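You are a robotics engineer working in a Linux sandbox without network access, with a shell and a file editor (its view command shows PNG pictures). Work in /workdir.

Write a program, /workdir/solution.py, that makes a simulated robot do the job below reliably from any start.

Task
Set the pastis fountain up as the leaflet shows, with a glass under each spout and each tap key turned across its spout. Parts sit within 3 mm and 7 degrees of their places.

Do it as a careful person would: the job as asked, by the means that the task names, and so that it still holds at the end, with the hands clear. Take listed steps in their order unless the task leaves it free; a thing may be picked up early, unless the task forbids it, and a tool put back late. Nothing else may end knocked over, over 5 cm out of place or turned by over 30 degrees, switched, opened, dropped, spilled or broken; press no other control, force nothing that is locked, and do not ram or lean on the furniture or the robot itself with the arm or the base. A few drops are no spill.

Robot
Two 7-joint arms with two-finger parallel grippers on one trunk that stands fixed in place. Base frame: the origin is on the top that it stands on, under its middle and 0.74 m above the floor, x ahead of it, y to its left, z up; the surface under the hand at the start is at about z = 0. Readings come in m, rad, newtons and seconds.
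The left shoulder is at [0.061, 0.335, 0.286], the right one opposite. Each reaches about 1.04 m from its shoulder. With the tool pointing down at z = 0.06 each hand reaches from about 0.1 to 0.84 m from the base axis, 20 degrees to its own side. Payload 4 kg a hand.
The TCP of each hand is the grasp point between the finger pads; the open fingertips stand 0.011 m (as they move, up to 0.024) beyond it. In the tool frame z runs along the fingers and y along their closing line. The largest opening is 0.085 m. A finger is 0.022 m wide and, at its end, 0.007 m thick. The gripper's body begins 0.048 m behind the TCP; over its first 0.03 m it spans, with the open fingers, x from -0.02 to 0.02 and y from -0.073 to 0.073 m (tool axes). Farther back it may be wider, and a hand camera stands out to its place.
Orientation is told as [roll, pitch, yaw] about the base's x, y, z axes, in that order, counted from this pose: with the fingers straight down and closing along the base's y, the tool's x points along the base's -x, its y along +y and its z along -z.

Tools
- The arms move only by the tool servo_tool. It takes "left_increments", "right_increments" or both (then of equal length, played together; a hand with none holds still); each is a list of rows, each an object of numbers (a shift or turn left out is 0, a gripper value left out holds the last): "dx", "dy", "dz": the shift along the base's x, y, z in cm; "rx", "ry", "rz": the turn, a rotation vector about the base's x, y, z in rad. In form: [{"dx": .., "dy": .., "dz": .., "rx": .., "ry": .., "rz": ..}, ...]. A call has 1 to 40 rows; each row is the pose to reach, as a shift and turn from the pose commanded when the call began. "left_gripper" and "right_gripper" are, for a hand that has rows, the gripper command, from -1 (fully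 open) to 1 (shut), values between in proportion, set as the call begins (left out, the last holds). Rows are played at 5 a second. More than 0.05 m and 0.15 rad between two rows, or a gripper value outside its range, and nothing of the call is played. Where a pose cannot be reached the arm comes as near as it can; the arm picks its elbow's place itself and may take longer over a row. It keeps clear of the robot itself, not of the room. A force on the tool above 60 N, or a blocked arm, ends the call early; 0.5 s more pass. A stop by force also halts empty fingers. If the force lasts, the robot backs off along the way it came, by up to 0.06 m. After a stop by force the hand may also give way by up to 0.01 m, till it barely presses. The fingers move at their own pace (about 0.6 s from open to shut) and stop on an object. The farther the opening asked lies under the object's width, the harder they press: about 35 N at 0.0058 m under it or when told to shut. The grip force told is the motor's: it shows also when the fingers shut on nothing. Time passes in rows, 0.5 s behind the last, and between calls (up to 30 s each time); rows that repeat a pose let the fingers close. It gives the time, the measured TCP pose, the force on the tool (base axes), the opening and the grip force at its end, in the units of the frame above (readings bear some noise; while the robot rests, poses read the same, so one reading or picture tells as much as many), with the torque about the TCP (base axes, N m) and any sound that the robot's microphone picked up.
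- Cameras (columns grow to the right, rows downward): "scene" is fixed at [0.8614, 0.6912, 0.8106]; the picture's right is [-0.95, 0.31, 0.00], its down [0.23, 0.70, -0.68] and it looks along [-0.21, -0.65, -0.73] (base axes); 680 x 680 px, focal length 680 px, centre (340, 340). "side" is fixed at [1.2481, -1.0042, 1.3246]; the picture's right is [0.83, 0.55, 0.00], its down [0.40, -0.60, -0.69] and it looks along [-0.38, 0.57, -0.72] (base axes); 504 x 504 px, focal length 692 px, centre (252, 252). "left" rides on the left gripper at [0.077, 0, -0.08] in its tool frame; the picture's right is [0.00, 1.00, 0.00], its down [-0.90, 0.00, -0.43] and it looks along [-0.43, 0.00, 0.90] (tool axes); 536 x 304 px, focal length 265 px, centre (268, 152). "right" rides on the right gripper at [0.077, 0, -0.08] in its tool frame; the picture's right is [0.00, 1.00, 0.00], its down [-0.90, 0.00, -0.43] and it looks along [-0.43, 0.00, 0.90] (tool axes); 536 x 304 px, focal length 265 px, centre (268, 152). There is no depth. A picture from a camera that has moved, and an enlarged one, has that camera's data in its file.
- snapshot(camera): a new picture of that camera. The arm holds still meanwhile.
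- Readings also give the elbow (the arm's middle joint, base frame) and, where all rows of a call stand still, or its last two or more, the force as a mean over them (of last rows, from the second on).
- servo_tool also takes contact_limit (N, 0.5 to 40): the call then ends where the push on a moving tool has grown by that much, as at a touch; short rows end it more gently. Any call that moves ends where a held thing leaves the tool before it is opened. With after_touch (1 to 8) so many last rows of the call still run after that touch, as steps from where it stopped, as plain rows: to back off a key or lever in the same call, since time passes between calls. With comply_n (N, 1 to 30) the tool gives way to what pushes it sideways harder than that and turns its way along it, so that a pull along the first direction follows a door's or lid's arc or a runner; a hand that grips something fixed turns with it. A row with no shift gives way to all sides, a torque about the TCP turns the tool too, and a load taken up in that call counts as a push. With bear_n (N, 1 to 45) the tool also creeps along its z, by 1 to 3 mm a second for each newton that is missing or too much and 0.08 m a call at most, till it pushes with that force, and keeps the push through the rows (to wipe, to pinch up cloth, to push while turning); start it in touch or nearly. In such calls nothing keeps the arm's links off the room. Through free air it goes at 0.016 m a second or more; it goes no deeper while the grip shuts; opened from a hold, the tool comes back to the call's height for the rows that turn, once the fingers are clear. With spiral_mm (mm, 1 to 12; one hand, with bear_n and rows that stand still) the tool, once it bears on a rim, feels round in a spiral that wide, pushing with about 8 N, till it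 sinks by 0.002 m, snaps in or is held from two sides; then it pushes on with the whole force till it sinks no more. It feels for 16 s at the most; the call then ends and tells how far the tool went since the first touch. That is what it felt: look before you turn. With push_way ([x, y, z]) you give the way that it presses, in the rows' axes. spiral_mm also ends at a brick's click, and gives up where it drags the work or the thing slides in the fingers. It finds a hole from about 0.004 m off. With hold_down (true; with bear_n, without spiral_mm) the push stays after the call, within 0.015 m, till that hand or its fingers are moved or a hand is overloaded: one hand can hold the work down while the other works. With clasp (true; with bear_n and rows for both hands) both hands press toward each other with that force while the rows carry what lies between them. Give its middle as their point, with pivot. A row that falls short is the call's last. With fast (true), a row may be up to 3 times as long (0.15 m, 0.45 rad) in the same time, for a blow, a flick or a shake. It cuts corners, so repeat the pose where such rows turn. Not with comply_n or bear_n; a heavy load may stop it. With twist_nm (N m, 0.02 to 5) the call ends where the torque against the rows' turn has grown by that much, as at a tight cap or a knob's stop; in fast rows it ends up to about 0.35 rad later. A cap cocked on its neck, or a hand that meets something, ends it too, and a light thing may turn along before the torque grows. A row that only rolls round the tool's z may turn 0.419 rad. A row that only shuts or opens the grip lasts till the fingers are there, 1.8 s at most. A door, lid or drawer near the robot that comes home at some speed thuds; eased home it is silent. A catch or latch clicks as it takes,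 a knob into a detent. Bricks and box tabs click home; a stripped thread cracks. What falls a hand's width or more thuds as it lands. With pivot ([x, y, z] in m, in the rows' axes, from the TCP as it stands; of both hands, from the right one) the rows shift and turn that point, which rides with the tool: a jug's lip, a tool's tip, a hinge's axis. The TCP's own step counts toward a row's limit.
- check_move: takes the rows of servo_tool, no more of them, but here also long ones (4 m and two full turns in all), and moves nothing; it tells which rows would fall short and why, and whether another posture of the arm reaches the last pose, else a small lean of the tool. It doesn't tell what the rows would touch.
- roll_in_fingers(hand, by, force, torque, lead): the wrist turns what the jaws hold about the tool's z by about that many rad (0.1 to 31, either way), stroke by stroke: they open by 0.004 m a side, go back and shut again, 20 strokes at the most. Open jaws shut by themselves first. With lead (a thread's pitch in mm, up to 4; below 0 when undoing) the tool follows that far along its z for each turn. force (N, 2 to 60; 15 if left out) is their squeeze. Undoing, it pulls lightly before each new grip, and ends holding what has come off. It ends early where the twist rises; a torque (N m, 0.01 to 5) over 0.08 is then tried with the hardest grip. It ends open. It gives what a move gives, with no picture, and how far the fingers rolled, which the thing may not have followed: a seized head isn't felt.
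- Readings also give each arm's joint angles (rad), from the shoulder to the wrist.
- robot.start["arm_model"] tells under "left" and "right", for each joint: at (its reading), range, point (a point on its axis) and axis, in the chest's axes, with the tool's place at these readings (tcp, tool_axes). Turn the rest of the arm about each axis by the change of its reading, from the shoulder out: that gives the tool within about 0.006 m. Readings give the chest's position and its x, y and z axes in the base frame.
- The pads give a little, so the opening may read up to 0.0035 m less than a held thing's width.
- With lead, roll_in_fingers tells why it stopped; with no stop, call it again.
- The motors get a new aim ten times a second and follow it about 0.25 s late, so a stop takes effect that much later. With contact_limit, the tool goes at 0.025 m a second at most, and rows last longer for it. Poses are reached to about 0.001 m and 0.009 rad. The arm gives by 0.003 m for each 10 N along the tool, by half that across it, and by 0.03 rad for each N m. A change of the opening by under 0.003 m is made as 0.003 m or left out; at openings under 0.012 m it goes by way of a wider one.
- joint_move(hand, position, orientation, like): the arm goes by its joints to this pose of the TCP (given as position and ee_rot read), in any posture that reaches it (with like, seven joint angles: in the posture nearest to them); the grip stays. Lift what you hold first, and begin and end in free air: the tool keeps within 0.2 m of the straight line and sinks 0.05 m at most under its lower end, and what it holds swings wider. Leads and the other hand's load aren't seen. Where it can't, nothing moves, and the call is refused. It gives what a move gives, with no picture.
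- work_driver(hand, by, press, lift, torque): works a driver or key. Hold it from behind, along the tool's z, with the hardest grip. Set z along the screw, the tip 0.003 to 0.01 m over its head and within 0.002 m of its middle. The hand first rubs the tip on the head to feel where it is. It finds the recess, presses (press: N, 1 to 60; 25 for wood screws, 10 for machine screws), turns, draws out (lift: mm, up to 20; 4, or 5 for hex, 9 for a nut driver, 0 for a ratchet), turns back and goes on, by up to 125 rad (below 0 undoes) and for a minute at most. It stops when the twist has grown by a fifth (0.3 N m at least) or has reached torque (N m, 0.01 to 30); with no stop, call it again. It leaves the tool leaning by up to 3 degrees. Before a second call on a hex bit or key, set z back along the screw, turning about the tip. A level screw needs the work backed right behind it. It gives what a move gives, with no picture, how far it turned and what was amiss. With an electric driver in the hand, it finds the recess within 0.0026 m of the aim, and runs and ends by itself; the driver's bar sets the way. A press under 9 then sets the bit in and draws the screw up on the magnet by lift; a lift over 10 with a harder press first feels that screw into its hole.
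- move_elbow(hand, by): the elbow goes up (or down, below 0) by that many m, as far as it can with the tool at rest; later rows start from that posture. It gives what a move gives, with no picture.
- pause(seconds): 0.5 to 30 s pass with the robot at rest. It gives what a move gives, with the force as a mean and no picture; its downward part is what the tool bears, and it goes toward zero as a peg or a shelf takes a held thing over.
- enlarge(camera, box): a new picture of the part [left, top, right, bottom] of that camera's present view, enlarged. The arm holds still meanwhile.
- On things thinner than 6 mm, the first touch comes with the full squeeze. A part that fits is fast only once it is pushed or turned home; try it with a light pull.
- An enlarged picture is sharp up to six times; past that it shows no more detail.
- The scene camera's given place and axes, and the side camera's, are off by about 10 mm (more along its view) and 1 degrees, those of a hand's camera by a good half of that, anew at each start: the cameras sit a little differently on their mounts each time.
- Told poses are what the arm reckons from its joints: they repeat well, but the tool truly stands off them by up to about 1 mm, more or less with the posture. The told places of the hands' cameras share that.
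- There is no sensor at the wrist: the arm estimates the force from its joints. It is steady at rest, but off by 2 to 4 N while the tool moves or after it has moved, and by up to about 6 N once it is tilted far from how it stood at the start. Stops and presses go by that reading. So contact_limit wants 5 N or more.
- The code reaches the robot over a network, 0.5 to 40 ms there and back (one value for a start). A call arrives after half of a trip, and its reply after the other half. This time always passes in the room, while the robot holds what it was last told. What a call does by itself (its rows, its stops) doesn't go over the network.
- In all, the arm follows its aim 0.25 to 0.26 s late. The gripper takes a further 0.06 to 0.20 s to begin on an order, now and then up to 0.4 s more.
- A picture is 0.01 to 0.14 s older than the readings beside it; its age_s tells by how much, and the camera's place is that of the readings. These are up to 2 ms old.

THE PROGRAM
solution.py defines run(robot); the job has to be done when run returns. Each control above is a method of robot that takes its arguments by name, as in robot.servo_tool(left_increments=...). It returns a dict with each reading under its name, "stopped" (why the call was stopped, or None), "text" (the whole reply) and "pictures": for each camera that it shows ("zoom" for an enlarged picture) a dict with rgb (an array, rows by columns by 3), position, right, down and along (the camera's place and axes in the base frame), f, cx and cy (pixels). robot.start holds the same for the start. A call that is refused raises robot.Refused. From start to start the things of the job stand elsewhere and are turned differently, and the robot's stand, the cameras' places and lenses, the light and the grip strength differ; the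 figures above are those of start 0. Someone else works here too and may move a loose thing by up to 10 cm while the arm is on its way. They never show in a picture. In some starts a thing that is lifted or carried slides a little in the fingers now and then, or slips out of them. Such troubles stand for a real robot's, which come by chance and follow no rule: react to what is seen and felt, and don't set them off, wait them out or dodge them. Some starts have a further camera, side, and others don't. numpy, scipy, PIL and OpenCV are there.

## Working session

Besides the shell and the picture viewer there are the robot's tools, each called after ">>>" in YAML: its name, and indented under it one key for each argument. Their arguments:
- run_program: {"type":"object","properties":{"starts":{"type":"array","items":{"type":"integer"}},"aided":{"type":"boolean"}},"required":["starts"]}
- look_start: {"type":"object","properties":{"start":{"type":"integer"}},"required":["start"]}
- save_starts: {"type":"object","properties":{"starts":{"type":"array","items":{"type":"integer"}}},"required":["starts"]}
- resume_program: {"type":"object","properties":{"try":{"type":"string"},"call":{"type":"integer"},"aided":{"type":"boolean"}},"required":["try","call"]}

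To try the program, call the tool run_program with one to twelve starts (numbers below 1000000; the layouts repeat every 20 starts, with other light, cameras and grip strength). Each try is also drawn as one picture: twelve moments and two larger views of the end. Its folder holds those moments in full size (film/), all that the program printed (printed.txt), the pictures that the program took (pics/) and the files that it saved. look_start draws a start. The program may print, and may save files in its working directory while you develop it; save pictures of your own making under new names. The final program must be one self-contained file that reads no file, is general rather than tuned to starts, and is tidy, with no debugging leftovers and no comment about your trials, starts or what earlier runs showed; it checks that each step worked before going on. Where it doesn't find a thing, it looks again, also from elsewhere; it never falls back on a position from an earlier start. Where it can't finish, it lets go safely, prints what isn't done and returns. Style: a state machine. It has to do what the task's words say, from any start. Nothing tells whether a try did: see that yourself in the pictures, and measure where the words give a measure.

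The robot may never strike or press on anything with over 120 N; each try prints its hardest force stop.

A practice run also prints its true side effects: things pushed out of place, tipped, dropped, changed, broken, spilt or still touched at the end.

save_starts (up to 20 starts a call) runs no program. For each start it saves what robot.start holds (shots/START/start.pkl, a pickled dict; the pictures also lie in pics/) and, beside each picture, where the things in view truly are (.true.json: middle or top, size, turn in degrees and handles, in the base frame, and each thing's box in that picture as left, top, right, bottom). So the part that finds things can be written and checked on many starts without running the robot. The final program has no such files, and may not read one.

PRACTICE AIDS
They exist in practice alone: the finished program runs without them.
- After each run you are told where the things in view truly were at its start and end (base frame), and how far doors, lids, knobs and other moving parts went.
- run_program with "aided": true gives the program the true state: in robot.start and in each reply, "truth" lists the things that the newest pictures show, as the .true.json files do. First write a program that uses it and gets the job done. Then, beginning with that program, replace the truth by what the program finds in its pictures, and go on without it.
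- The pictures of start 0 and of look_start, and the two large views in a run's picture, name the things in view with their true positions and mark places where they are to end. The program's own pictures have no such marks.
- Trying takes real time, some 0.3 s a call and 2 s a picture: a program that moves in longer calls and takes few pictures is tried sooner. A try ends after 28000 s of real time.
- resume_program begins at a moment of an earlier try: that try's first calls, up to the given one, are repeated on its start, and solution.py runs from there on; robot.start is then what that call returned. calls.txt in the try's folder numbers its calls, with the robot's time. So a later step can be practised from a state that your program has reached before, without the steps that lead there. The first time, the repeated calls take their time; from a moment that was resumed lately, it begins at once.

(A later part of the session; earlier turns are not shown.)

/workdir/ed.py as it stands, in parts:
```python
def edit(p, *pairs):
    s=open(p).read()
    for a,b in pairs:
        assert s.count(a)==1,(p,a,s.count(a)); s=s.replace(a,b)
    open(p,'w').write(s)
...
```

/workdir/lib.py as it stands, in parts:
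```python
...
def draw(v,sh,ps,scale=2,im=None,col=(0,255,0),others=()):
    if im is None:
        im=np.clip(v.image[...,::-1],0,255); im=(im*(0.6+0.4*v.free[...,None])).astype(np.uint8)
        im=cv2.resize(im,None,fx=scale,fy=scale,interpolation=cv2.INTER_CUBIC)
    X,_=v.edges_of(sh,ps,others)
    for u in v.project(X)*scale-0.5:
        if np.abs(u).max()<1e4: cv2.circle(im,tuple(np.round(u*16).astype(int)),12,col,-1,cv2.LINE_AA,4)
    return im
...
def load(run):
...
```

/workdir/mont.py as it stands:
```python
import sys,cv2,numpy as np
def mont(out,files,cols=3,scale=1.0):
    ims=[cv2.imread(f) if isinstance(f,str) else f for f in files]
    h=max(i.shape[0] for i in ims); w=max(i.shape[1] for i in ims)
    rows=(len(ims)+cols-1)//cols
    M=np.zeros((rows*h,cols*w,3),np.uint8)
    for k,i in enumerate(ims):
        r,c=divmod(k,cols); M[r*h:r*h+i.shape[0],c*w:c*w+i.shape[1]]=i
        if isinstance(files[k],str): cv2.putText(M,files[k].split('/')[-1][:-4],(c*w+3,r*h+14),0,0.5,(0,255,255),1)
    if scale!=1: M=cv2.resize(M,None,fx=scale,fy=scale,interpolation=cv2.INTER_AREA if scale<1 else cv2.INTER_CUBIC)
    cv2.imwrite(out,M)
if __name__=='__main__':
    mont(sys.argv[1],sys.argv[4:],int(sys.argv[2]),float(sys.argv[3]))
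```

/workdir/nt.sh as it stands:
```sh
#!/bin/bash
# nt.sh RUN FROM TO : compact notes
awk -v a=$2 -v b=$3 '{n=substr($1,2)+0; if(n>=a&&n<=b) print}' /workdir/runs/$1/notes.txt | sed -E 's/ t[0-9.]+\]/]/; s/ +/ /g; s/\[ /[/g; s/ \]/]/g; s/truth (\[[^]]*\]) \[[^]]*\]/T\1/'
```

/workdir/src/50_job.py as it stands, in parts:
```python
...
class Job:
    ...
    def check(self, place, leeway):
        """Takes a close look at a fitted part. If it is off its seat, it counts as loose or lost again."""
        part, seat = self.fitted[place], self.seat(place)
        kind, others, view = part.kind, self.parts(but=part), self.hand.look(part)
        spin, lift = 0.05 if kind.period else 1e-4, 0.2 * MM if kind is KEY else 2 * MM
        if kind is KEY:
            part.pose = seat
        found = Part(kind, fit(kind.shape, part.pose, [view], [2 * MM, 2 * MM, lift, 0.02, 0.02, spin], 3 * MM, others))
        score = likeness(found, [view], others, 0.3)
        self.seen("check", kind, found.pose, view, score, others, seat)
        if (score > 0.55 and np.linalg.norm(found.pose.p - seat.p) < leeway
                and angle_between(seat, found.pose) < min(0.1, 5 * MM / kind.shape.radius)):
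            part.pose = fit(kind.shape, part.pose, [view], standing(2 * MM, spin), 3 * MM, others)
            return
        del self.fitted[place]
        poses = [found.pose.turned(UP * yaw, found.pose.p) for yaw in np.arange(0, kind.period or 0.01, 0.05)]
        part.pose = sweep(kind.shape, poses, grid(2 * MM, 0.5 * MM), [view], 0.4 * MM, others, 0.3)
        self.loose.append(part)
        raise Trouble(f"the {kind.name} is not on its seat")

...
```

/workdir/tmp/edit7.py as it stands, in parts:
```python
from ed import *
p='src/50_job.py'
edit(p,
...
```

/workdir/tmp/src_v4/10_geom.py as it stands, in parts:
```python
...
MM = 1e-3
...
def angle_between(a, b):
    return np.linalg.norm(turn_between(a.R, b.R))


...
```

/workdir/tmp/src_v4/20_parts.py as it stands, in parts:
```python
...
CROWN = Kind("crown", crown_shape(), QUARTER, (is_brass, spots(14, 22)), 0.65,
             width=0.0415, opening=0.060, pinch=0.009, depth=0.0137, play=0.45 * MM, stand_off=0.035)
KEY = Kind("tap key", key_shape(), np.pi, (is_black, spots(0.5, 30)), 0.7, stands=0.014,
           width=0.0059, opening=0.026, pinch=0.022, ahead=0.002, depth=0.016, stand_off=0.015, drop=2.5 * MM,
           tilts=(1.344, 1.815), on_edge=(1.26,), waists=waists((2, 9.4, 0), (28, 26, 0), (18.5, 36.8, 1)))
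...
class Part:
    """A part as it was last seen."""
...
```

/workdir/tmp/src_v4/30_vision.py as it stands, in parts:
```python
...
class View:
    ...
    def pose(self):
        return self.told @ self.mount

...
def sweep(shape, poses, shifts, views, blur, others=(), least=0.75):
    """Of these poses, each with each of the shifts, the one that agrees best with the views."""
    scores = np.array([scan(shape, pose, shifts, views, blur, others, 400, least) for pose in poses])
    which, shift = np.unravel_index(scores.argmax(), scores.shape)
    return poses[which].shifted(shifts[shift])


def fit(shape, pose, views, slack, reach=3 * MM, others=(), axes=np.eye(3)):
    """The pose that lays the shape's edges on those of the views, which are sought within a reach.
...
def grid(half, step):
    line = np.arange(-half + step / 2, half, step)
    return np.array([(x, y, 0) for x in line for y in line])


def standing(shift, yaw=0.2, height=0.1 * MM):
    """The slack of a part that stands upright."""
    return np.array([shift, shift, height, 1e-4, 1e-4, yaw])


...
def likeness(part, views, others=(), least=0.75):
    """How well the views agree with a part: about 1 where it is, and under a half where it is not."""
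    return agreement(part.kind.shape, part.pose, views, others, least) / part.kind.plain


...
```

>>> run_program:
  starts: [159,160,161,162,163,164,165,166,167,168]

```text
start 159: the program ran to its end; ended at 696 s after 420 calls; force stops 0; side effects: none; picture: runs/054_start159/film.png
truly, at the start (base frame, m): fountain foot middle [0.579, 0.055, 0.021], turned 86.0 degrees; fountain stem middle [0.698, -0.144, 0.063], turned 90.0 degrees; pastis glass middle [0.451, 0.433, 0.049], turned 89.0 degrees; pastis glass middle [0.698, -0.322, 0.049], turned 90.0 degrees; pastis glass middle [0.698, -0.232, 0.049], turned 90.0 degrees; pastis glass middle [0.541, 0.432, 0.049], turned 89.0 degrees; tap crown middle [0.555, -0.182, 0.035], turned 90.0 degrees; tap key middle [0.661, 0.436, 0.033], turned 89.0 degrees; tap key middle [0.615, -0.317, 0.033], turned 90.0 degrees; tap key middle [0.555, -0.317, 0.033], turned 90.0 degrees; tap key middle [0.63, 0.377, 0.033], turned 89.0 degrees; red seal middle [0.485, -0.307, 0.025], turned 90.0 degrees; glass globe middle [0.474, 0.298, 0.067], turned 89.0 degrees; ice strainer middle [0.586, 0.262, 0.033], turned 89.0 degrees; fountain lid middle [0.664, 0.305, 0.03], turned 89.0 degrees; fountain leaflet middle [0.315, -0.163, 0.133], turned 90.0 degrees
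truly, at the end (base frame, m): fountain foot middle [0.579, 0.055, 0.021], turned 86.0 degrees; fountain stem middle [0.58, 0.054, 0.071], turned 86.0 degrees; pastis glass middle [0.526, 0.115, 0.053], turned 89.0 degrees; pastis glass middle [0.519, 0.001, 0.053], turned 90.0 degrees; pastis glass middle [0.632, -0.005, 0.053], turned 90.0 degrees; pastis glass middle [0.64, 0.107, 0.053], turned 112.0 degrees; tap crown middle [0.58, 0.054, 0.131], turned 86.0 degrees; tap key middle [0.54, 0.1, 0.135], turned 41.0 degrees; tap key middle [0.619, 0.009, 0.135], turned 41.0 degrees; tap key middle [0.535, 0.014, 0.135], turned 132.0 degrees; tap key middle [0.624, 0.093, 0.135], turned 131.0 degrees; red seal middle [0.58, 0.055, 0.136], turned 91.0 degrees; glass globe middle [0.579, 0.055, 0.193], turned 89.0 degrees; ice strainer middle [0.579, 0.054, 0.241], turned 90.0 degrees; fountain lid middle [0.579, 0.054, 0.271], turned 90.0 degrees; dark fountain parts board middle [0.555, 0.342, 0.015], turned 89.0 degrees
grasp: the tap key has left the fingers
The fountain is set up.

start 160: the program ran to its end; ended at 667 s after 417 calls; force stops 0; side effects: none; picture: runs/054_start160/film.png
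truly, at the start (base frame, m): fountain foot middle [0.583, 0.046, 0.021], turned 81.0 degrees; fountain stem middle [0.698, -0.144, 0.063], turned 90.0 degrees; pastis glass middle [0.507, 0.435, 0.049], turned 86.0 degrees; pastis glass middle [0.698, -0.322, 0.049], turned 90.0 degrees; pastis glass middle [0.698, -0.232, 0.049], turned 90.0 degrees; pastis glass middle [0.596, 0.429, 0.049], turned 86.0 degrees; tap crown middle [0.555, -0.182, 0.035], turned 90.0 degrees; tap key middle [0.716, 0.425, 0.033], turned 86.0 degrees; tap key middle [0.615, -0.317, 0.033], turned 90.0 degrees; tap key middle [0.555, -0.317, 0.033], turned 90.0 degrees; tap key middle [0.682, 0.367, 0.033], turned 86.0 degrees; red seal middle [0.485, -0.307, 0.025], turned 90.0 degrees; glass globe middle [0.522, 0.299, 0.067], turned 86.0 degrees; ice strainer middle [0.631, 0.256, 0.033], turned 86.0 degrees; fountain lid middle [0.712, 0.294, 0.03], turned 86.0 degrees; fountain leaflet middle [0.302, -0.111, 0.133], turned 91.0 degrees
truly, at the end (base frame, m): fountain foot middle [0.583, 0.046, 0.021], turned 81.0 degrees; fountain stem middle [0.583, 0.046, 0.071], turned 81.0 degrees; pastis glass middle [0.535, 0.11, 0.053], turned 86.0 degrees; pastis glass middle [0.519, -0.002, 0.053], turned 91.0 degrees; pastis glass middle [0.631, -0.018, 0.053], turned 90.0 degrees; pastis glass middle [0.647, 0.093, 0.053], turned 115.0 degrees; tap crown middle [0.583, 0.046, 0.131], turned 82.0 degrees; tap key middle [0.547, 0.094, 0.135], turned 37.0 degrees; tap key middle [0.619, -0.002, 0.135], turned 37.0 degrees; tap key middle [0.535, 0.01, 0.135], turned 127.0 degrees; tap key middle [0.631, 0.081, 0.135], turned 126.0 degrees; red seal middle [0.584, 0.046, 0.136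], turned 90.0 degrees; glass globe middle [0.583, 0.046, 0.193], turned 86.0 degrees; ice strainer middle [0.583, 0.045, 0.241], turned 85.0 degrees; fountain lid middle [0.582, 0.046, 0.271], turned 86.0 degrees; dark fountain parts board middle [0.605, 0.338, 0.015], turned 86.0 degrees
descend: the glass is not where it was
inspect: the crown is not on its seat
Not done: crown

start 161: the program ran to its end; ended at 595 s after 395 calls; force stops 0; side effects: none; picture: runs/054_start161/film.png
truly, at the start (base frame, m): fountain foot middle [0.583, 0.038, 0.021], turned 92.0 degrees; fountain stem middle [0.697, -0.154, 0.063], turned 88.0 degrees; pastis glass middle [0.507, 0.422, 0.049], turned 84.0 degrees; pastis glass middle [0.691, -0.332, 0.049], turned 88.0 degrees; pastis glass middle [0.694, -0.242, 0.049], turned 88.0 degrees; pastis glass middle [0.597, 0.413, 0.049], turned 84.0 degrees; tap crown middle [0.553, -0.188, 0.035], turned 88.0 degrees; tap key middle [0.717, 0.405, 0.033], turned 84.0 degrees; tap key middle [0.608, -0.325, 0.033], turned 88.0 degrees; tap key middle [0.548, -0.322, 0.033], turned 88.0 degrees; tap key middle [0.681, 0.349, 0.033], turned 84.0 degrees; red seal middle [0.479, -0.31, 0.025], turned 88.0 degrees; glass globe middle [0.518, 0.285, 0.067], turned 84.0 degrees; ice strainer middle [0.626, 0.239, 0.033], turned 84.0 degrees; fountain lid middle [0.708, 0.274, 0.03], turned 84.0 degrees; pale fountain parts board middle [0.591, -0.239, 0.015], turned 88.0 degrees
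truly, at the end (base frame, m): fountain foot middle [0.583, 0.038, 0.021], turned 92.0 degrees; fountain stem middle [0.583, 0.039, 0.071], turned 91.0 degrees; pastis glass middle [0.525, 0.093, 0.053], turned 84.0 degrees; pastis glass middle [0.529, -0.02, 0.053], turned 89.0 degrees; pastis glass middle [0.641, -0.017, 0.053], turned 89.0 degrees; pastis glass middle [0.638, 0.096, 0.053], turned 107.0 degrees; tap crown middle [0.583, 0.038, 0.131], turned 92.0 degrees; tap key middle [0.54, 0.079, 0.135], turned 47.0 degrees; tap key middle [0.627, -0.003, 0.135], turned 47.0 degrees; tap key middle [0.543, -0.005, 0.135], turned 137.0 degrees; tap key middle [0.624, 0.082, 0.135], turned 136.0 degrees; red seal middle [0.584, 0.038, 0.136], turned 89.0 degrees; glass globe middle [0.583, 0.039, 0.193], turned 84.0 degrees; ice strainer middle [0.582, 0.038, 0.241], turned 84.0 degrees; fountain lid middle [0.583, 0.038, 0.271], turned 84.0 degrees; dark fountain parts board middle [0.602, 0.322, 0.015], turned 84.0 degrees
The fountain is set up.

start 162: the program ran to its end; ended at 650 s after 406 calls; force stops 0; side effects: none; picture: runs/054_start162/film.png
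truly, at the start (base frame, m): fountain foot middle [0.575, 0.05, 0.021], turned 90.0 degrees; fountain stem middle [0.693, -0.154, 0.063], turned 89.0 degrees; pastis glass middle [0.449, 0.428, 0.049], turned 87.0 degrees; pastis glass middle [0.691, -0.332, 0.049], turned 89.0 degrees; pastis glass middle [0.692, -0.242, 0.049], turned 89.0 degrees; pastis glass middle [0.539, 0.423, 0.049], turned 87.0 degrees; tap crown middle [0.55, -0.19, 0.035], turned 89.0 degrees; tap key middle [0.659, 0.422, 0.033], turned 87.0 degrees; tap key middle [0.608, -0.326, 0.033], turned 89.0 degrees; tap key middle [0.548, -0.325, 0.033], turned 89.0 degrees; tap key middle [0.626, 0.363, 0.033], turned 87.0 degrees; red seal middle [0.478, -0.314, 0.025], turned 89.0 degrees; glass globe middle [0.467, 0.292, 0.067], turned 87.0 degrees; ice strainer middle [0.577, 0.251, 0.033], turned 87.0 degrees; fountain lid middle [0.657, 0.291, 0.03], turned 87.0 degrees; fountain leaflet middle [0.282, -0.124, 0.133], turned 94.0 degrees
truly, at the end (base frame, m): fountain foot middle [0.575, 0.05, 0.021], turned 90.0 degrees; fountain stem middle [0.575, 0.049, 0.071], turned 90.0 degrees; pastis glass middle [0.518, 0.106, 0.053], turned 86.0 degrees; pastis glass middle [0.518, -0.006, 0.053], turned 90.0 degrees; pastis glass middle [0.632, -0.006, 0.053], turned 90.0 degrees; pastis glass middle [0.632, 0.106, 0.053], turned 110.0 degrees; tap crown middle [0.575, 0.05, 0.131], turned 90.0 degrees; tap key middle [0.532, 0.091, 0.135], turned 44.0 degrees; tap key middle [0.617, 0.008, 0.135], turned 46.0 degrees; tap key middle [0.533, 0.008, 0.135], turned 135.0 degrees; tap key middle [0.617, 0.093, 0.135], turned 135.0 degrees; red seal middle [0.575, 0.05, 0.136],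 turned 89.0 degrees; glass globe middle [0.575, 0.049, 0.193], turned 87.0 degrees; ice strainer middle [0.574, 0.049, 0.241], turned 87.0 degrees; fountain lid middle [0.575, 0.049, 0.271], turned 88.0 degrees; dark fountain parts board middle [0.549, 0.333, 0.015], turned 87.0 degrees
descend: the glass is not where it was
The fountain is set up.

start 163: the program ran to its end; ended at 833 s after 469 calls; force stops 0; side effects: none; picture: runs/054_start163/film.png
truly, at the start (base frame, m): fountain foot middle [0.577, 0.043, 0.021], turned 86.0 degrees; fountain stem middle [0.69, -0.145, 0.063], turned 90.0 degrees; pastis glass middle [0.444, 0.436, 0.049], turned 90.0 degrees; pastis glass middle [0.69, -0.323, 0.049], turned 90.0 degrees; pastis glass middle [0.69, -0.233, 0.049], turned 90.0 degrees; pastis glass middle [0.534, 0.436, 0.049], turned 90.0 degrees; tap crown middle [0.547, -0.183, 0.035], turned 90.0 degrees; tap key middle [0.654, 0.44, 0.033], turned 90.0 degrees; tap key middle [0.607, -0.318, 0.033], turned 90.0 degrees; tap key middle [0.547, -0.318, 0.033], turned 90.0 degrees; tap key middle [0.624, 0.381, 0.033], turned 90.0 degrees; red seal middle [0.477, -0.308, 0.025], turned 90.0 degrees; glass globe middle [0.469, 0.301, 0.067], turned 90.0 degrees; ice strainer middle [0.58, 0.266, 0.033], turned 90.0 degrees; fountain lid middle [0.659, 0.309, 0.03], turned 90.0 degrees; fountain leaflet middle [0.294, -0.144, 0.133], turned 98.0 degrees
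truly, at the end (base frame, m): fountain foot middle [0.577, 0.043, 0.021], turned 86.0 degrees; fountain stem middle [0.576, 0.043, 0.071], turned 86.0 degrees; pastis glass middle [0.525, 0.104, 0.053], turned 89.0 degrees; pastis glass middle [0.517, -0.009, 0.053], turned 90.0 degrees; pastis glass middle [0.629, -0.017, 0.053], turned 95.0 degrees; pastis glass middle [0.637, 0.095, 0.053], turned 52.0 degrees; tap crown middle [0.577, 0.043, 0.131], turned 86.0 degrees; tap key middle [0.537, 0.088, 0.135], turned 42.0 degrees; tap key middle [0.617, -0.001, 0.135], turned 42.0 degrees; tap key middle [0.532, 0.003, 0.135], turned 131.0 degrees; tap key middle [0.622, 0.083, 0.135], turned 132.0 degrees; red seal middle [0.578, 0.043, 0.136], turned 82.0 degrees; glass globe middle [0.578, 0.043, 0.193], turned 89.0 degrees; ice strainer middle [0.577, 0.042, 0.241], turned 89.0 degrees; fountain lid middle [0.577, 0.043, 0.271], turned 92.0 degrees; dark fountain parts board middle [0.549, 0.346, 0.015], turned 90.0 degrees
descend: the glass is not where it was
carry: the crown has left the fingers
carry: the strainer has left the fingers
grasp: the strainer has left the fingers
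The fountain is set up.

start 164: the program ran to its end; ended at 960 s after 530 calls; force stops 0; side effects: none; picture: runs/054_start164/film.png
truly, at the start (base frame, m): fountain foot middle [0.609, 0.053, 0.021], turned 92.0 degrees; fountain stem middle [0.687, -0.153, 0.063], turned 93.0 degrees; pastis glass middle [0.449, 0.414, 0.049], turned 96.0 degrees; pastis glass middle [0.696, -0.331, 0.049], turned 93.0 degrees; pastis glass middle [0.692, -0.241, 0.049], turned 93.0 degrees; pastis glass middle [0.539, 0.424, 0.049], turned 96.0 degrees; tap crown middle [0.546, -0.198, 0.035], turned 93.0 degrees; tap key middle [0.658, 0.441, 0.033], turned 96.0 degrees; tap key middle [0.613, -0.33, 0.033], turned 93.0 degrees; tap key middle [0.553, -0.333, 0.033], turned 93.0 degrees; tap key middle [0.634, 0.379, 0.033], turned 96.0 degrees; red seal middle [0.483, -0.327, 0.025], turned 93.0 degrees; glass globe middle [0.489, 0.283, 0.067], turned 96.0 degrees; ice strainer middle [0.604, 0.26, 0.033], turned 96.0 degrees; fountain lid middle [0.677, 0.312, 0.03], turned 96.0 degrees; fountain leaflet middle [0.299, -0.123, 0.133], turned 94.0 degrees
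truly, at the end (base frame, m): fountain foot middle [0.609, 0.053, 0.021], turned 92.0 degrees; fountain stem middle [0.609, 0.053, 0.071], turned 91.0 degrees; pastis glass middle [0.551, 0.108, 0.053], turned 97.0 degrees; pastis glass middle [0.554, -0.005, 0.053], turned 94.0 degrees; pastis glass middle [0.667, -0.002, 0.053], turned 93.0 degrees; pastis glass middle [0.664, 0.111, 0.053], turned 119.0 degrees; tap crown middle [0.609, 0.053, 0.131], turned 92.0 degrees; tap key middle [0.565, 0.095, 0.135], turned 47.0 degrees; tap key middle [0.654, 0.012, 0.135], turned 47.0 degrees; tap key middle [0.568, 0.01, 0.135], turned 137.0 degrees; tap key middle [0.651, 0.097, 0.135], turned 137.0 degrees; red seal middle [0.61, 0.053, 0.136], turned 93.0 degrees; glass globe middle [0.609, 0.053, 0.193], turned 96.0 degrees; ice strainer middle [0.609, 0.053, 0.241], turned 96.0 degrees; fountain lid middle [0.609, 0.053, 0.271], turned 93.0 degrees; dark fountain parts board middle [0.563, 0.336, 0.015], turned 96.0 degrees
descend: the glass is not where it was
grasp: the tap key has left the fingers
carry: the tap key has left the fingers
carry: the lid has left the fingers
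The fountain is set up.

start 165: the program ran to its end; ended at 759 s after 469 calls; force stops 0; side effects: none; picture: runs/054_start165/film.png
truly, at the start (base frame, m): fountain foot middle [0.572, 0.052, 0.021], turned 97.0 degrees; fountain stem middle [0.69, -0.145, 0.063], turned 89.0 degrees; pastis glass middle [0.479, 0.442, 0.049], turned 91.0 degrees; pastis glass middle [0.687, -0.323, 0.049], turned 89.0 degrees; pastis glass middle [0.689, -0.233, 0.049], turned 89.0 degrees; pastis glass middle [0.569, 0.442, 0.049], turned 91.0 degrees; tap crown middle [0.547, -0.181, 0.035], turned 89.0 degrees; tap key middle [0.689, 0.449, 0.033], turned 91.0 degrees; tap key middle [0.604, -0.317, 0.033], turned 89.0 degrees; tap key middle [0.544, -0.316, 0.033], turned 89.0 degrees; tap key middle [0.659, 0.388, 0.033], turned 91.0 degrees; red seal middle [0.475, -0.305, 0.025], turned 89.0 degrees; glass globe middle [0.505, 0.307, 0.067], turned 91.0 degrees; ice strainer middle [0.618, 0.273, 0.033], turned 91.0 degrees; fountain lid middle [0.695, 0.318, 0.03], turned 91.0 degrees; fountain leaflet middle [0.31, -0.11, 0.133], turned 94.0 degrees
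truly, at the end (base frame, m): fountain foot middle [0.572, 0.052, 0.021], turned 97.0 degrees; fountain stem middle [0.572, 0.052, 0.071], turned 97.0 degrees; pastis glass middle [0.509, 0.101, 0.053], turned 90.0 degrees; pastis glass middle [0.523, -0.011, 0.053], turned 93.0 degrees; pastis glass middle [0.636, 0.003, 0.053], turned 92.0 degrees; pastis glass middle [0.621, 0.115, 0.053], turned 112.0 degrees; tap crown middle [0.573, 0.053, 0.131], turned 97.0 degrees; tap key middle [0.525, 0.09, 0.135], turned 52.0 degrees; tap key middle [0.62, 0.016, 0.135], turned 51.0 degrees; tap key middle [0.535, 0.006, 0.135], turned 143.0 degrees; tap key middle [0.61, 0.1, 0.135], turned 142.0 degrees; red seal middle [0.572, 0.053, 0.136], turned 89.0 degrees; glass globe middle [0.573, 0.052, 0.193], turned 90.0 degrees; ice strainer middle [0.572, 0.052, 0.241], turned 91.0 degrees; fountain lid middle [0.573, 0.052, 0.271], turned 90.0 degrees; dark fountain parts board middle [0.585, 0.353, 0.015], turned 91.0 degrees
carry: the tap key has left the fingers
The fountain is set up.

start 166: the program ran to its end; ended at 657 s after 411 calls; force stops 0; side effects: none; picture: runs/054_start166/film.png
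truly, at the start (base frame, m): fountain foot middle [0.554, 0.041, 0.021], turned 91.0 degrees; fountain stem middle [0.691, -0.137, 0.063], turned 91.0 degrees; pastis glass middle [0.472, 0.424, 0.049], turned 86.0 degrees; pastis glass middle [0.694, -0.315, 0.049], turned 91.0 degrees; pastis glass middle [0.692, -0.225, 0.049], turned 91.0 degrees; pastis glass middle [0.562, 0.418, 0.049], turned 86.0 degrees; tap crown middle [0.549, -0.177, 0.035], turned 91.0 degrees; tap key middle [0.682, 0.415, 0.033], turned 86.0 degrees; tap key middle [0.611, -0.311, 0.033], turned 91.0 degrees; tap key middle [0.551, -0.312, 0.033], turned 91.0 degrees; tap key middle [0.648, 0.357, 0.033], turned 86.0 degrees; red seal middle [0.48, -0.303, 0.025], turned 91.0 degrees; glass globe middle [0.488, 0.287, 0.067], turned 86.0 degrees; ice strainer middle [0.598, 0.245, 0.033], turned 86.0 degrees; fountain lid middle [0.678, 0.284, 0.03], turned 86.0 degrees; fountain leaflet middle [0.303, -0.16, 0.133], turned 92.0 degrees
truly, at the end (base frame, m): fountain foot middle [0.554, 0.041, 0.021], turned 91.0 degrees; fountain stem middle [0.554, 0.041, 0.071], turned 91.0 degrees; pastis glass middle [0.497, 0.097, 0.053], turned 85.0 degrees; pastis glass middle [0.498, -0.016, 0.053], turned 91.0 degrees; pastis glass middle [0.611, -0.015, 0.053], turned 91.0 degrees; pastis glass middle [0.61, 0.098, 0.053], turned 65.0 degrees; tap crown middle [0.554, 0.041, 0.131], turned 91.0 degrees; tap key middle [0.511, 0.083, 0.135], turned 45.0 degrees; tap key middle [0.597, -0.001, 0.135], turned 46.0 degrees; tap key middle [0.512, -0.002, 0.135], turned 136.0 degrees; tap key middle [0.596, 0.084, 0.135], turned 136.0 degrees; red seal middle [0.553, 0.041, 0.136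], turned 91.0 degrees; glass globe middle [0.555, 0.04, 0.193], turned 86.0 degrees; ice strainer middle [0.554, 0.041, 0.241], turned 86.0 degrees; fountain lid middle [0.554, 0.04, 0.271], turned 86.0 degrees; dark fountain parts board middle [0.571, 0.327, 0.015], turned 86.0 degrees
descend: the glass is not where it was
The fountain is set up.

start 167: the program ran to its end; ended at 690 s after 419 calls; force stops 0; side effects: none; picture: runs/054_start167/film.png
truly, at the start (base frame, m): fountain foot middle [0.566, 0.044, 0.021], turned 84.0 degrees; fountain stem middle [0.689, -0.162, 0.063], turned 91.0 degrees; pastis glass middle [0.445, 0.433, 0.049], turned 84.0 degrees; pastis glass middle [0.691, -0.34, 0.049], turned 91.0 degrees; pastis glass middle [0.69, -0.25, 0.049], turned 91.0 degrees; pastis glass middle [0.534, 0.423, 0.049], turned 84.0 degrees; tap crown middle [0.546, -0.201, 0.035], turned 91.0 degrees; tap key middle [0.654, 0.415, 0.033], turned 84.0 degrees; tap key middle [0.608, -0.336, 0.033], turned 91.0 degrees; tap key middle [0.548, -0.336, 0.033], turned 91.0 degrees; tap key middle [0.618, 0.358, 0.033], turned 84.0 degrees; red seal middle [0.478, -0.327, 0.025], turned 91.0 degrees; glass globe middle [0.455, 0.296, 0.067], turned 84.0 degrees; ice strainer middle [0.562, 0.249, 0.033], turned 84.0 degrees; fountain lid middle [0.645, 0.284, 0.03], turned 84.0 degrees; pale fountain parts board middle [0.587, -0.251, 0.015], turned 91.0 degrees
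truly, at the end (base frame, m): fountain foot middle [0.566, 0.044, 0.021], turned 84.0 degrees; fountain stem middle [0.566, 0.043, 0.071], turned 84.0 degrees; pastis glass middle [0.516, 0.105, 0.053], turned 83.0 degrees; pastis glass middle [0.504, -0.007, 0.053], turned 91.0 degrees; pastis glass middle [0.616, -0.019, 0.053], turned 91.0 degrees; pastis glass middle [0.628, 0.094, 0.053], turned 106.0 degrees; tap crown middle [0.566, 0.043, 0.131], turned 84.0 degrees; tap key middle [0.527, 0.089, 0.135], turned 38.0 degrees; tap key middle [0.604, -0.003, 0.135], turned 39.0 degrees; tap key middle [0.52, 0.005, 0.135], turned 129.0 degrees; tap key middle [0.612, 0.081, 0.135], turned 129.0 degrees; red seal middle [0.565, 0.043, 0.136], turned 91.0 degrees; glass globe middle [0.565, 0.044, 0.193], turned 84.0 degrees; ice strainer middle [0.566, 0.043, 0.241], turned 84.0 degrees; fountain lid middle [0.566, 0.043, 0.271], turned 84.0 degrees; dark fountain parts board middle [0.539, 0.332, 0.015], turned 84.0 degrees
descend: the glass is not where it was
The fountain is set up.

start 168: the program ran to its end; ended at 748 s after 441 calls; force stops 0; side effects: none; picture: runs/054_start168/film.png
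truly, at the start (base frame, m): fountain foot middle [0.606, 0.047, 0.021], turned 80.0 degrees; fountain stem middle [0.697, -0.151, 0.063], turned 89.0 degrees; pastis glass middle [0.486, 0.438, 0.049], turned 91.0 degrees; pastis glass middle [0.694, -0.329, 0.049], turned 89.0 degrees; pastis glass middle [0.695, -0.239, 0.049], turned 89.0 degrees; pastis glass middle [0.576, 0.44, 0.049], turned 91.0 degrees; tap crown middle [0.554, -0.186, 0.035], turned 89.0 degrees; tap key middle [0.696, 0.448, 0.033], turned 91.0 degrees; tap key middle [0.611, -0.322, 0.033], turned 89.0 degrees; tap key middle [0.551, -0.321, 0.033], turned 89.0 degrees; tap key middle [0.667, 0.387, 0.033], turned 91.0 degrees; red seal middle [0.481, -0.31, 0.025], turned 89.0 degrees; glass globe middle [0.514, 0.304, 0.067], turned 91.0 degrees; ice strainer middle [0.627, 0.271, 0.033], turned 91.0 degrees; fountain lid middle [0.704, 0.317, 0.03], turned 91.0 degrees; pale fountain parts board middle [0.592, -0.237, 0.015], turned 89.0 degrees
truly, at the end (base frame, m): fountain foot middle [0.606, 0.047, 0.021], turned 80.0 degrees; fountain stem middle [0.606, 0.048, 0.071], turned 80.0 degrees; pastis glass middle [0.56, 0.113, 0.053], turned 91.0 degrees; pastis glass middle [0.54, 0.002, 0.053], turned 89.0 degrees; pastis glass middle [0.651, -0.018, 0.053], turned 90.0 degrees; pastis glass middle [0.672, 0.093, 0.053], turned 113.0 degrees; tap crown middle [0.606, 0.048, 0.131], turned 80.0 degrees; tap key middle [0.571, 0.097, 0.135], turned 36.0 degrees; tap key middle [0.64, -0.001, 0.135], turned 35.0 degrees; tap key middle [0.557, 0.014, 0.135], turned 125.0 degrees; tap key middle [0.655, 0.083, 0.135], turned 125.0 degrees; red seal middle [0.606, 0.049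, 0.136], turned 88.0 degrees; glass globe middle [0.605, 0.048, 0.193], turned 91.0 degrees; ice strainer middle [0.606, 0.048, 0.241], turned 91.0 degrees; fountain lid middle [0.606, 0.048, 0.271], turned 92.0 degrees; dark fountain parts board middle [0.593, 0.351, 0.015], turned 91.0 degrees
grasp: the glass has left the fingers
carry: the tap key has left the fingers
The fountain is set up.
```

```bash
cd /workdir; ./nt.sh 054_start160 380 450 | cut -c1-150 | grep -E "crown|recover"; cat runs/05[014]*/notes.txt runs/03[6-9]*/notes.txt | grep "check crown" | awk '{print $5}' | sort -n | head -20 | tr '\n' ' '; cat > tmp/k3.py <<'E'
from lib import *
L=load('054_start160')
C=[l for l in L if l['tag']=='check' and l['kind'] is CROWN][-2:]
ims=[draw(l['views'][0],CROWN.shape,l['pose'],1.4,others=l['others']) for l in C]
cv2.imwrite('tmp/k1.png',np.hstack(ims))
E
python tmp/k3.py
```

```text
[396] check crown 0.8 [0.5817 0.0473 0.1077] 81.7 t0.1 moved [-3.14 1.84 -0.33] [-0.1 0.1 0.3]
[404] check crown 0.22 [0.5822 0.0468 0.1087] 82.6 t1.0 moved [-2.59 1.28 0.74] [0.7 0.7 1.1]
[404] recover at [0.5851 -0.1036 0.3197] 0.0848 0.1
0.22 0.78 0.8 0.8 0.81 0.81 0.81 0.82 0.82 0.82 0.82 0.82 0.83 0.83 0.83 0.83 0.84 0.84 0.84 0.84 
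```

View /workdir/tmp/k1.png

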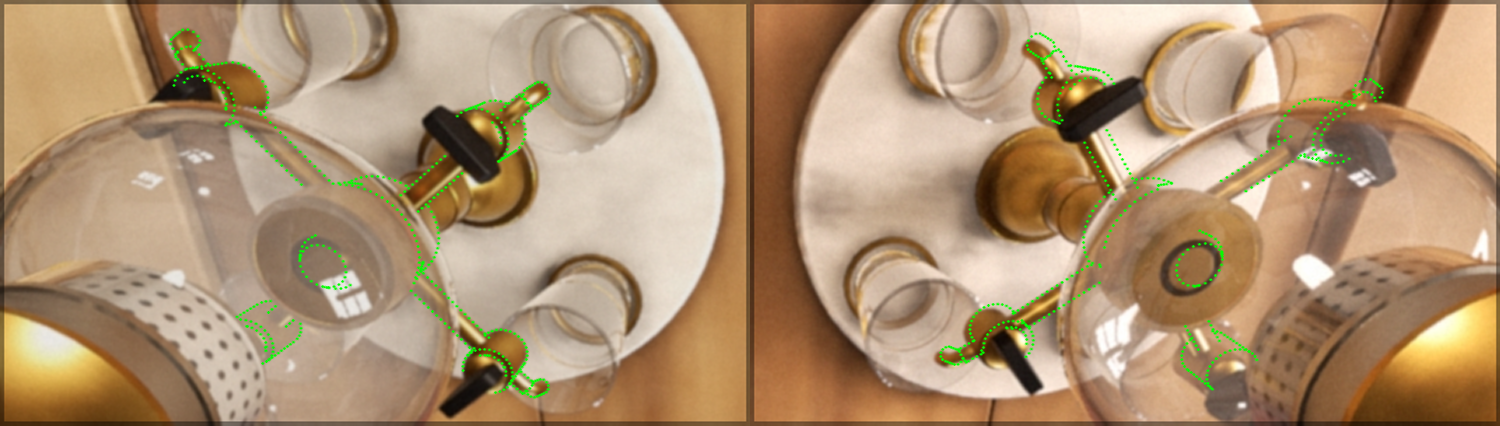

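```bash
cd /workdir; ./nt.sh 054_start160 0 410 | cut -c1-130 | grep -E "mount|stem|crown|calib" | head -24; python - <<'E'
from ed import *
edit('src/50_job.py',
('''        found = Part(kind, fit(kind.shape, part.pose, [view], [2 * MM, 2 * MM, lift, 0.02, 0.02, spin], 3 * MM, others))
        score = likeness(found, [view], others, 0.3)
''','''        for start in part.pose, sweep(kind.shape, [seat], grid(leeway, 0.5 * MM), [view], 0.4 * MM, others, 0.3):
            found = Part(kind, fit(kind.shape, start, [view], [2 * MM, 2 * MM, lift, 0.02, 0.02, spin], 3 * MM, others))
            score = likeness(found, [view], others, 0.3)
            if score > 0.55:
                break
'''),
('''            part.pose = fit(kind.shape, part.pose, [view], standing(2 * MM, spin), 3 * MM, others)
''','''            part.pose = fit(kind.shape, start, [view], standing(2 * MM, spin), 3 * MM, others)
'''))
E
cat > tmp/k3.py <<'E'
from lib import *
for run in sorted(glob.glob('runs/0[2-5]*/log.pkl')):
    if not any(' check ' in x and float(x.split(' [')[0].split()[-1])<0.56 for x in open(run.replace('log.pkl','notes.txt'))): continue
    for l in load(run.split('/')[1]):
        if l['tag']=='check' and l['score']<0.56:
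            kind,seat,view,others=l['kind'],l['before'],l['views'][0],l['others']
            spin, lift = 0.05 if kind.period else 1e-4, 0.2 * MM if kind is KEY else 2 * MM
            start=sweep(kind.shape, [seat], grid(5*MM, 0.5 * MM), [view], 0.4 * MM, others, 0.3)
            found = Part(kind, fit(kind.shape, start, [view], [2 * MM, 2 * MM, lift, 0.02, 0.02, spin], 3 * MM, others))
            print(run[5:-8],l['call'],kind.name,round(l['score'],2),'->',round(likeness(found,[view],others,0.3),2),((found.pose.p-seat.p)/MM).round(1),round(angle_between(seat,found.pose),3))
E
python tmp/k3.py
```

```text
[3] calibrate foot 1.1 [0.5882 0.0433 0.0023] 81.4 t0.6
[5] calibrate foot 1.1 [0.5879 0.0432 0.0011] 81.4 t0.6
[7] calibrate foot 1.08 [0.5866 0.0525 0.0006] 81.4 t0.6
[9] calibrate foot 1.08 [0.5774 0.0521 0.0009] 81.4 t0.8
[9] mount 0.0001
[13] calibrate foot 1.07 [0.5812 0.0509 -0.0008] 81.7 t0.1
[15] calibrate foot 1.11 [0.5819 0.0513 -0.0007] 81.7 t0.3
[17] calibrate foot 1.08 [0.5907 0.0492 -0.001] 81.6 t0.4
[19] calibrate foot 1.05 [0.5894 0.0401 -0.0008] 81.5 t0.4
[19] mount 0.0002
[39] examine crown 1.08 [0.5565 -0.1831 0.012] -0.0 t0.0
[40] examine stem 1.0 [0.6993 -0.1452 0.012] 89.9 t0.0
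[45] approach stem stem True
[46] examine stem 1.05 [0.7 -0.1453 0.012] -179.8 t0.0
[49] examine stem 1.09 [0.6995 -0.145 0.012] 179.7 t0.0
[53] load stem 1.09 [0.6998 -0.1453 0.012] 179.8 t0.2 moved [-0.02 0. 0.01] [-0.1 0.2 0.2]
[58] load stem 1.1 [0.5847 0.0453 0.057] 171.5 t0.2 moved [0.13 0.04 -0.45] [0.2 -0.1 0.2]
[60] load stem 1.09 [0.5844 0.0454 0.0441] 171.5 t0.4 moved [0.01 0.03 -0.15] [0.1 0.1 0.]
[64] check stem 1.06 [0.5848 0.0454 0.0196] 81.3 t0.1 moved [0.21 -0. -0.14] [-0. -0.1 -0.1]
[183] approach crown crown True
[184] examine crown 0.99 [0.556 -0.183 0.0119] -0.0 t0.0
[187] examine crown 1.06 [0.5561 -0.183 0.0119] -0.0 t0.0
[191] load crown 0.97 [0.5561 -0.1828 0.0114] -0.0 t0.2 moved [-0.08 -0.08 -0.23] [-0.1 0. 0.3]
[194] sight stem 0.94 [0.5848 0.0455 0.0197] 81.4 t0.0 moved [0.04 -0.03 -0.] [-0. 0. 0.]
022_start38 469 tap key 0.12 -> 0.22 [-3.5  1.  -0. ] 0.032
022_start38 492 tap key -0.01 -> 0.23 [ 4.7 -0.7 -0. ] 0.012
054_start160 404 crown 0.22 -> 0.83 [-0.1 -0.6 -0.7] 0.007
```

```bash
cd /workdir && cat build.sh && grep -n "def check" -A45 src/50_job.py | head -90
```

```text
#!/bin/bash
cd /workdir
if [ "$1" = final ]; then cat src/[0-5]*.py | grep -vE '^\s*self\.(note|seen|surveyed|debug_recover)\(' > solution.py; else cat src/[0-5]*.py src/90_dev.py $1 > solution.py; fi
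python3 -c "import solution" && wc -l solution.py; awk 'length>120 && NR<1460 {print "long", NR}' solution.py | head -5
572:    def check(self, place, leeway):
573-        """Takes a close look at a fitted part. If it is off its seat, it counts as loose or lost again."""
574-        part, seat = self.fitted[place], self.seat(place)
575-        kind, others, view = part.kind, self.parts(but=part), self.hand.look(part)
576-        spin, lift = 0.05 if kind.period else 1e-4, 0.2 * MM if kind is KEY else 2 * MM
577-        if kind is KEY:
578-            part.pose = seat
579-        for start in part.pose, sweep(kind.shape, [seat], grid(leeway, 0.5 * MM), [view], 0.4 * MM, others, 0.3):
580-            found = Part(kind, fit(kind.shape, start, [view], [2 * MM, 2 * MM, lift, 0.02, 0.02, spin], 3 * MM, others))
581-            score = likeness(found, [view], others, 0.3)
582-            if score > 0.55:
583-                break
584-        self.seen("check", kind, found.pose, view, score, others, seat)
585-        if (score > 0.55 and np.linalg.norm(found.pose.p - seat.p) < leeway
586-                and angle_between(seat, found.pose) < min(0.1, 5 * MM / kind.shape.radius)):
587-            part.pose = fit(kind.shape, start, [view], standing(2 * MM, spin), 3 * MM, others)
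588-            return
589-        del self.fitted[place]
590-        poses = [found.pose.turned(UP * yaw, found.pose.p) for yaw in np.arange(0, kind.period or 0.01, 0.05)]
591-        part.pose = sweep(kind.shape, poses, grid(2 * MM, 0.5 * MM), [view], 0.4 * MM, others, 0.3)
592-        self.loose.append(part)
593-        raise Trouble(f"the {kind.name} is not on its seat")
594-
595-    def verify(self):
596-        """Checks the part just fitted; and all of them, if the next part will put some out of reach."""
597-        self.check(self.place, 2.8 * MM)
598-        self.in_doubt |= any(place.kind in (CROWN, GLOBE) for place in self.open_places()[:1])
599-        return self.choose
600-
601-    def inspect(self):
602-        """Checks from both sides the fitted parts that a knock would shift."""
603-        places = [place for place in self.places
604-                  if place.kind in (GLASS, CROWN, KEY, LID) and place in self.fitted and place.base in self.fitted]
605-        for hand in self.hands if places else ():
606-            self.look_out(hand, self.foot.pose.p + [0, hand.sign * 0.15, 0.1], 0.0, 0.32, 0.25)
607-            for place in places:
608-                if place.kind in (CROWN, LID) or self.hand_for(self.seat(place).p) is hand:
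609-                    self.check(place, 5 * MM)
610-        self.in_doubt = False
611-        return self.choose if self.open_places() else self.finish
612-
613-    # setbacks, and the end
614-
615-    def recover(self):
616-        """Gets the hand clear of things, and goes back to the start of the step."""
617-        hand = self.hand
```

```bash
cd /workdir && wc -l src/* && diff -r src tmp/src_v4
```

```text
   14 src/00_head.py
  248 src/10_geom.py
  230 src/20_parts.py
  309 src/30_vision.py
  214 src/40_hand.py
  656 src/50_job.py
   50 src/90_dev.py
   25 src/91_drop.py
 1746 total
diff -r src/50_job.py tmp/src_v4/50_job.py
8c8
< MOST_SETBACKS = 24
---
> MOST_SETBACKS = 16
334,335c334
<         """The tool poses for taking a part, the handiest first: by its top, or by its waist if it lies, with
<         the fingertips over the height of a board that may be beside it.
---
>         """The tool poses for taking a part, the handiest first: by its top, or by its waist if it lies.
340c339
<             tips = max(part.bottom[2] + 2 * MM, waist[2] - 0.012, min(waist[2] - 4 * MM, BOARD + 1.5 * MM))
---
>             tips = max(part.bottom[2] + 2 * MM, waist[2] - 0.012)
579,583c578,579
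<         for start in part.pose, sweep(kind.shape, [seat], grid(leeway, 0.5 * MM), [view], 0.4 * MM, others, 0.3):
<             found = Part(kind, fit(kind.shape, start, [view], [2 * MM, 2 * MM, lift, 0.02, 0.02, spin], 3 * MM, others))
<             score = likeness(found, [view], others, 0.3)
<             if score > 0.55:
<                 break
---
>         found = Part(kind, fit(kind.shape, part.pose, [view], [2 * MM, 2 * MM, lift, 0.02, 0.02, spin], 3 * MM, others))
>         score = likeness(found, [view], others, 0.3)
587c583
<             part.pose = fit(kind.shape, start, [view], standing(2 * MM, spin), 3 * MM, others)
---
>             part.pose = fit(kind.shape, part.pose, [view], standing(2 * MM, spin), 3 * MM, others)
```

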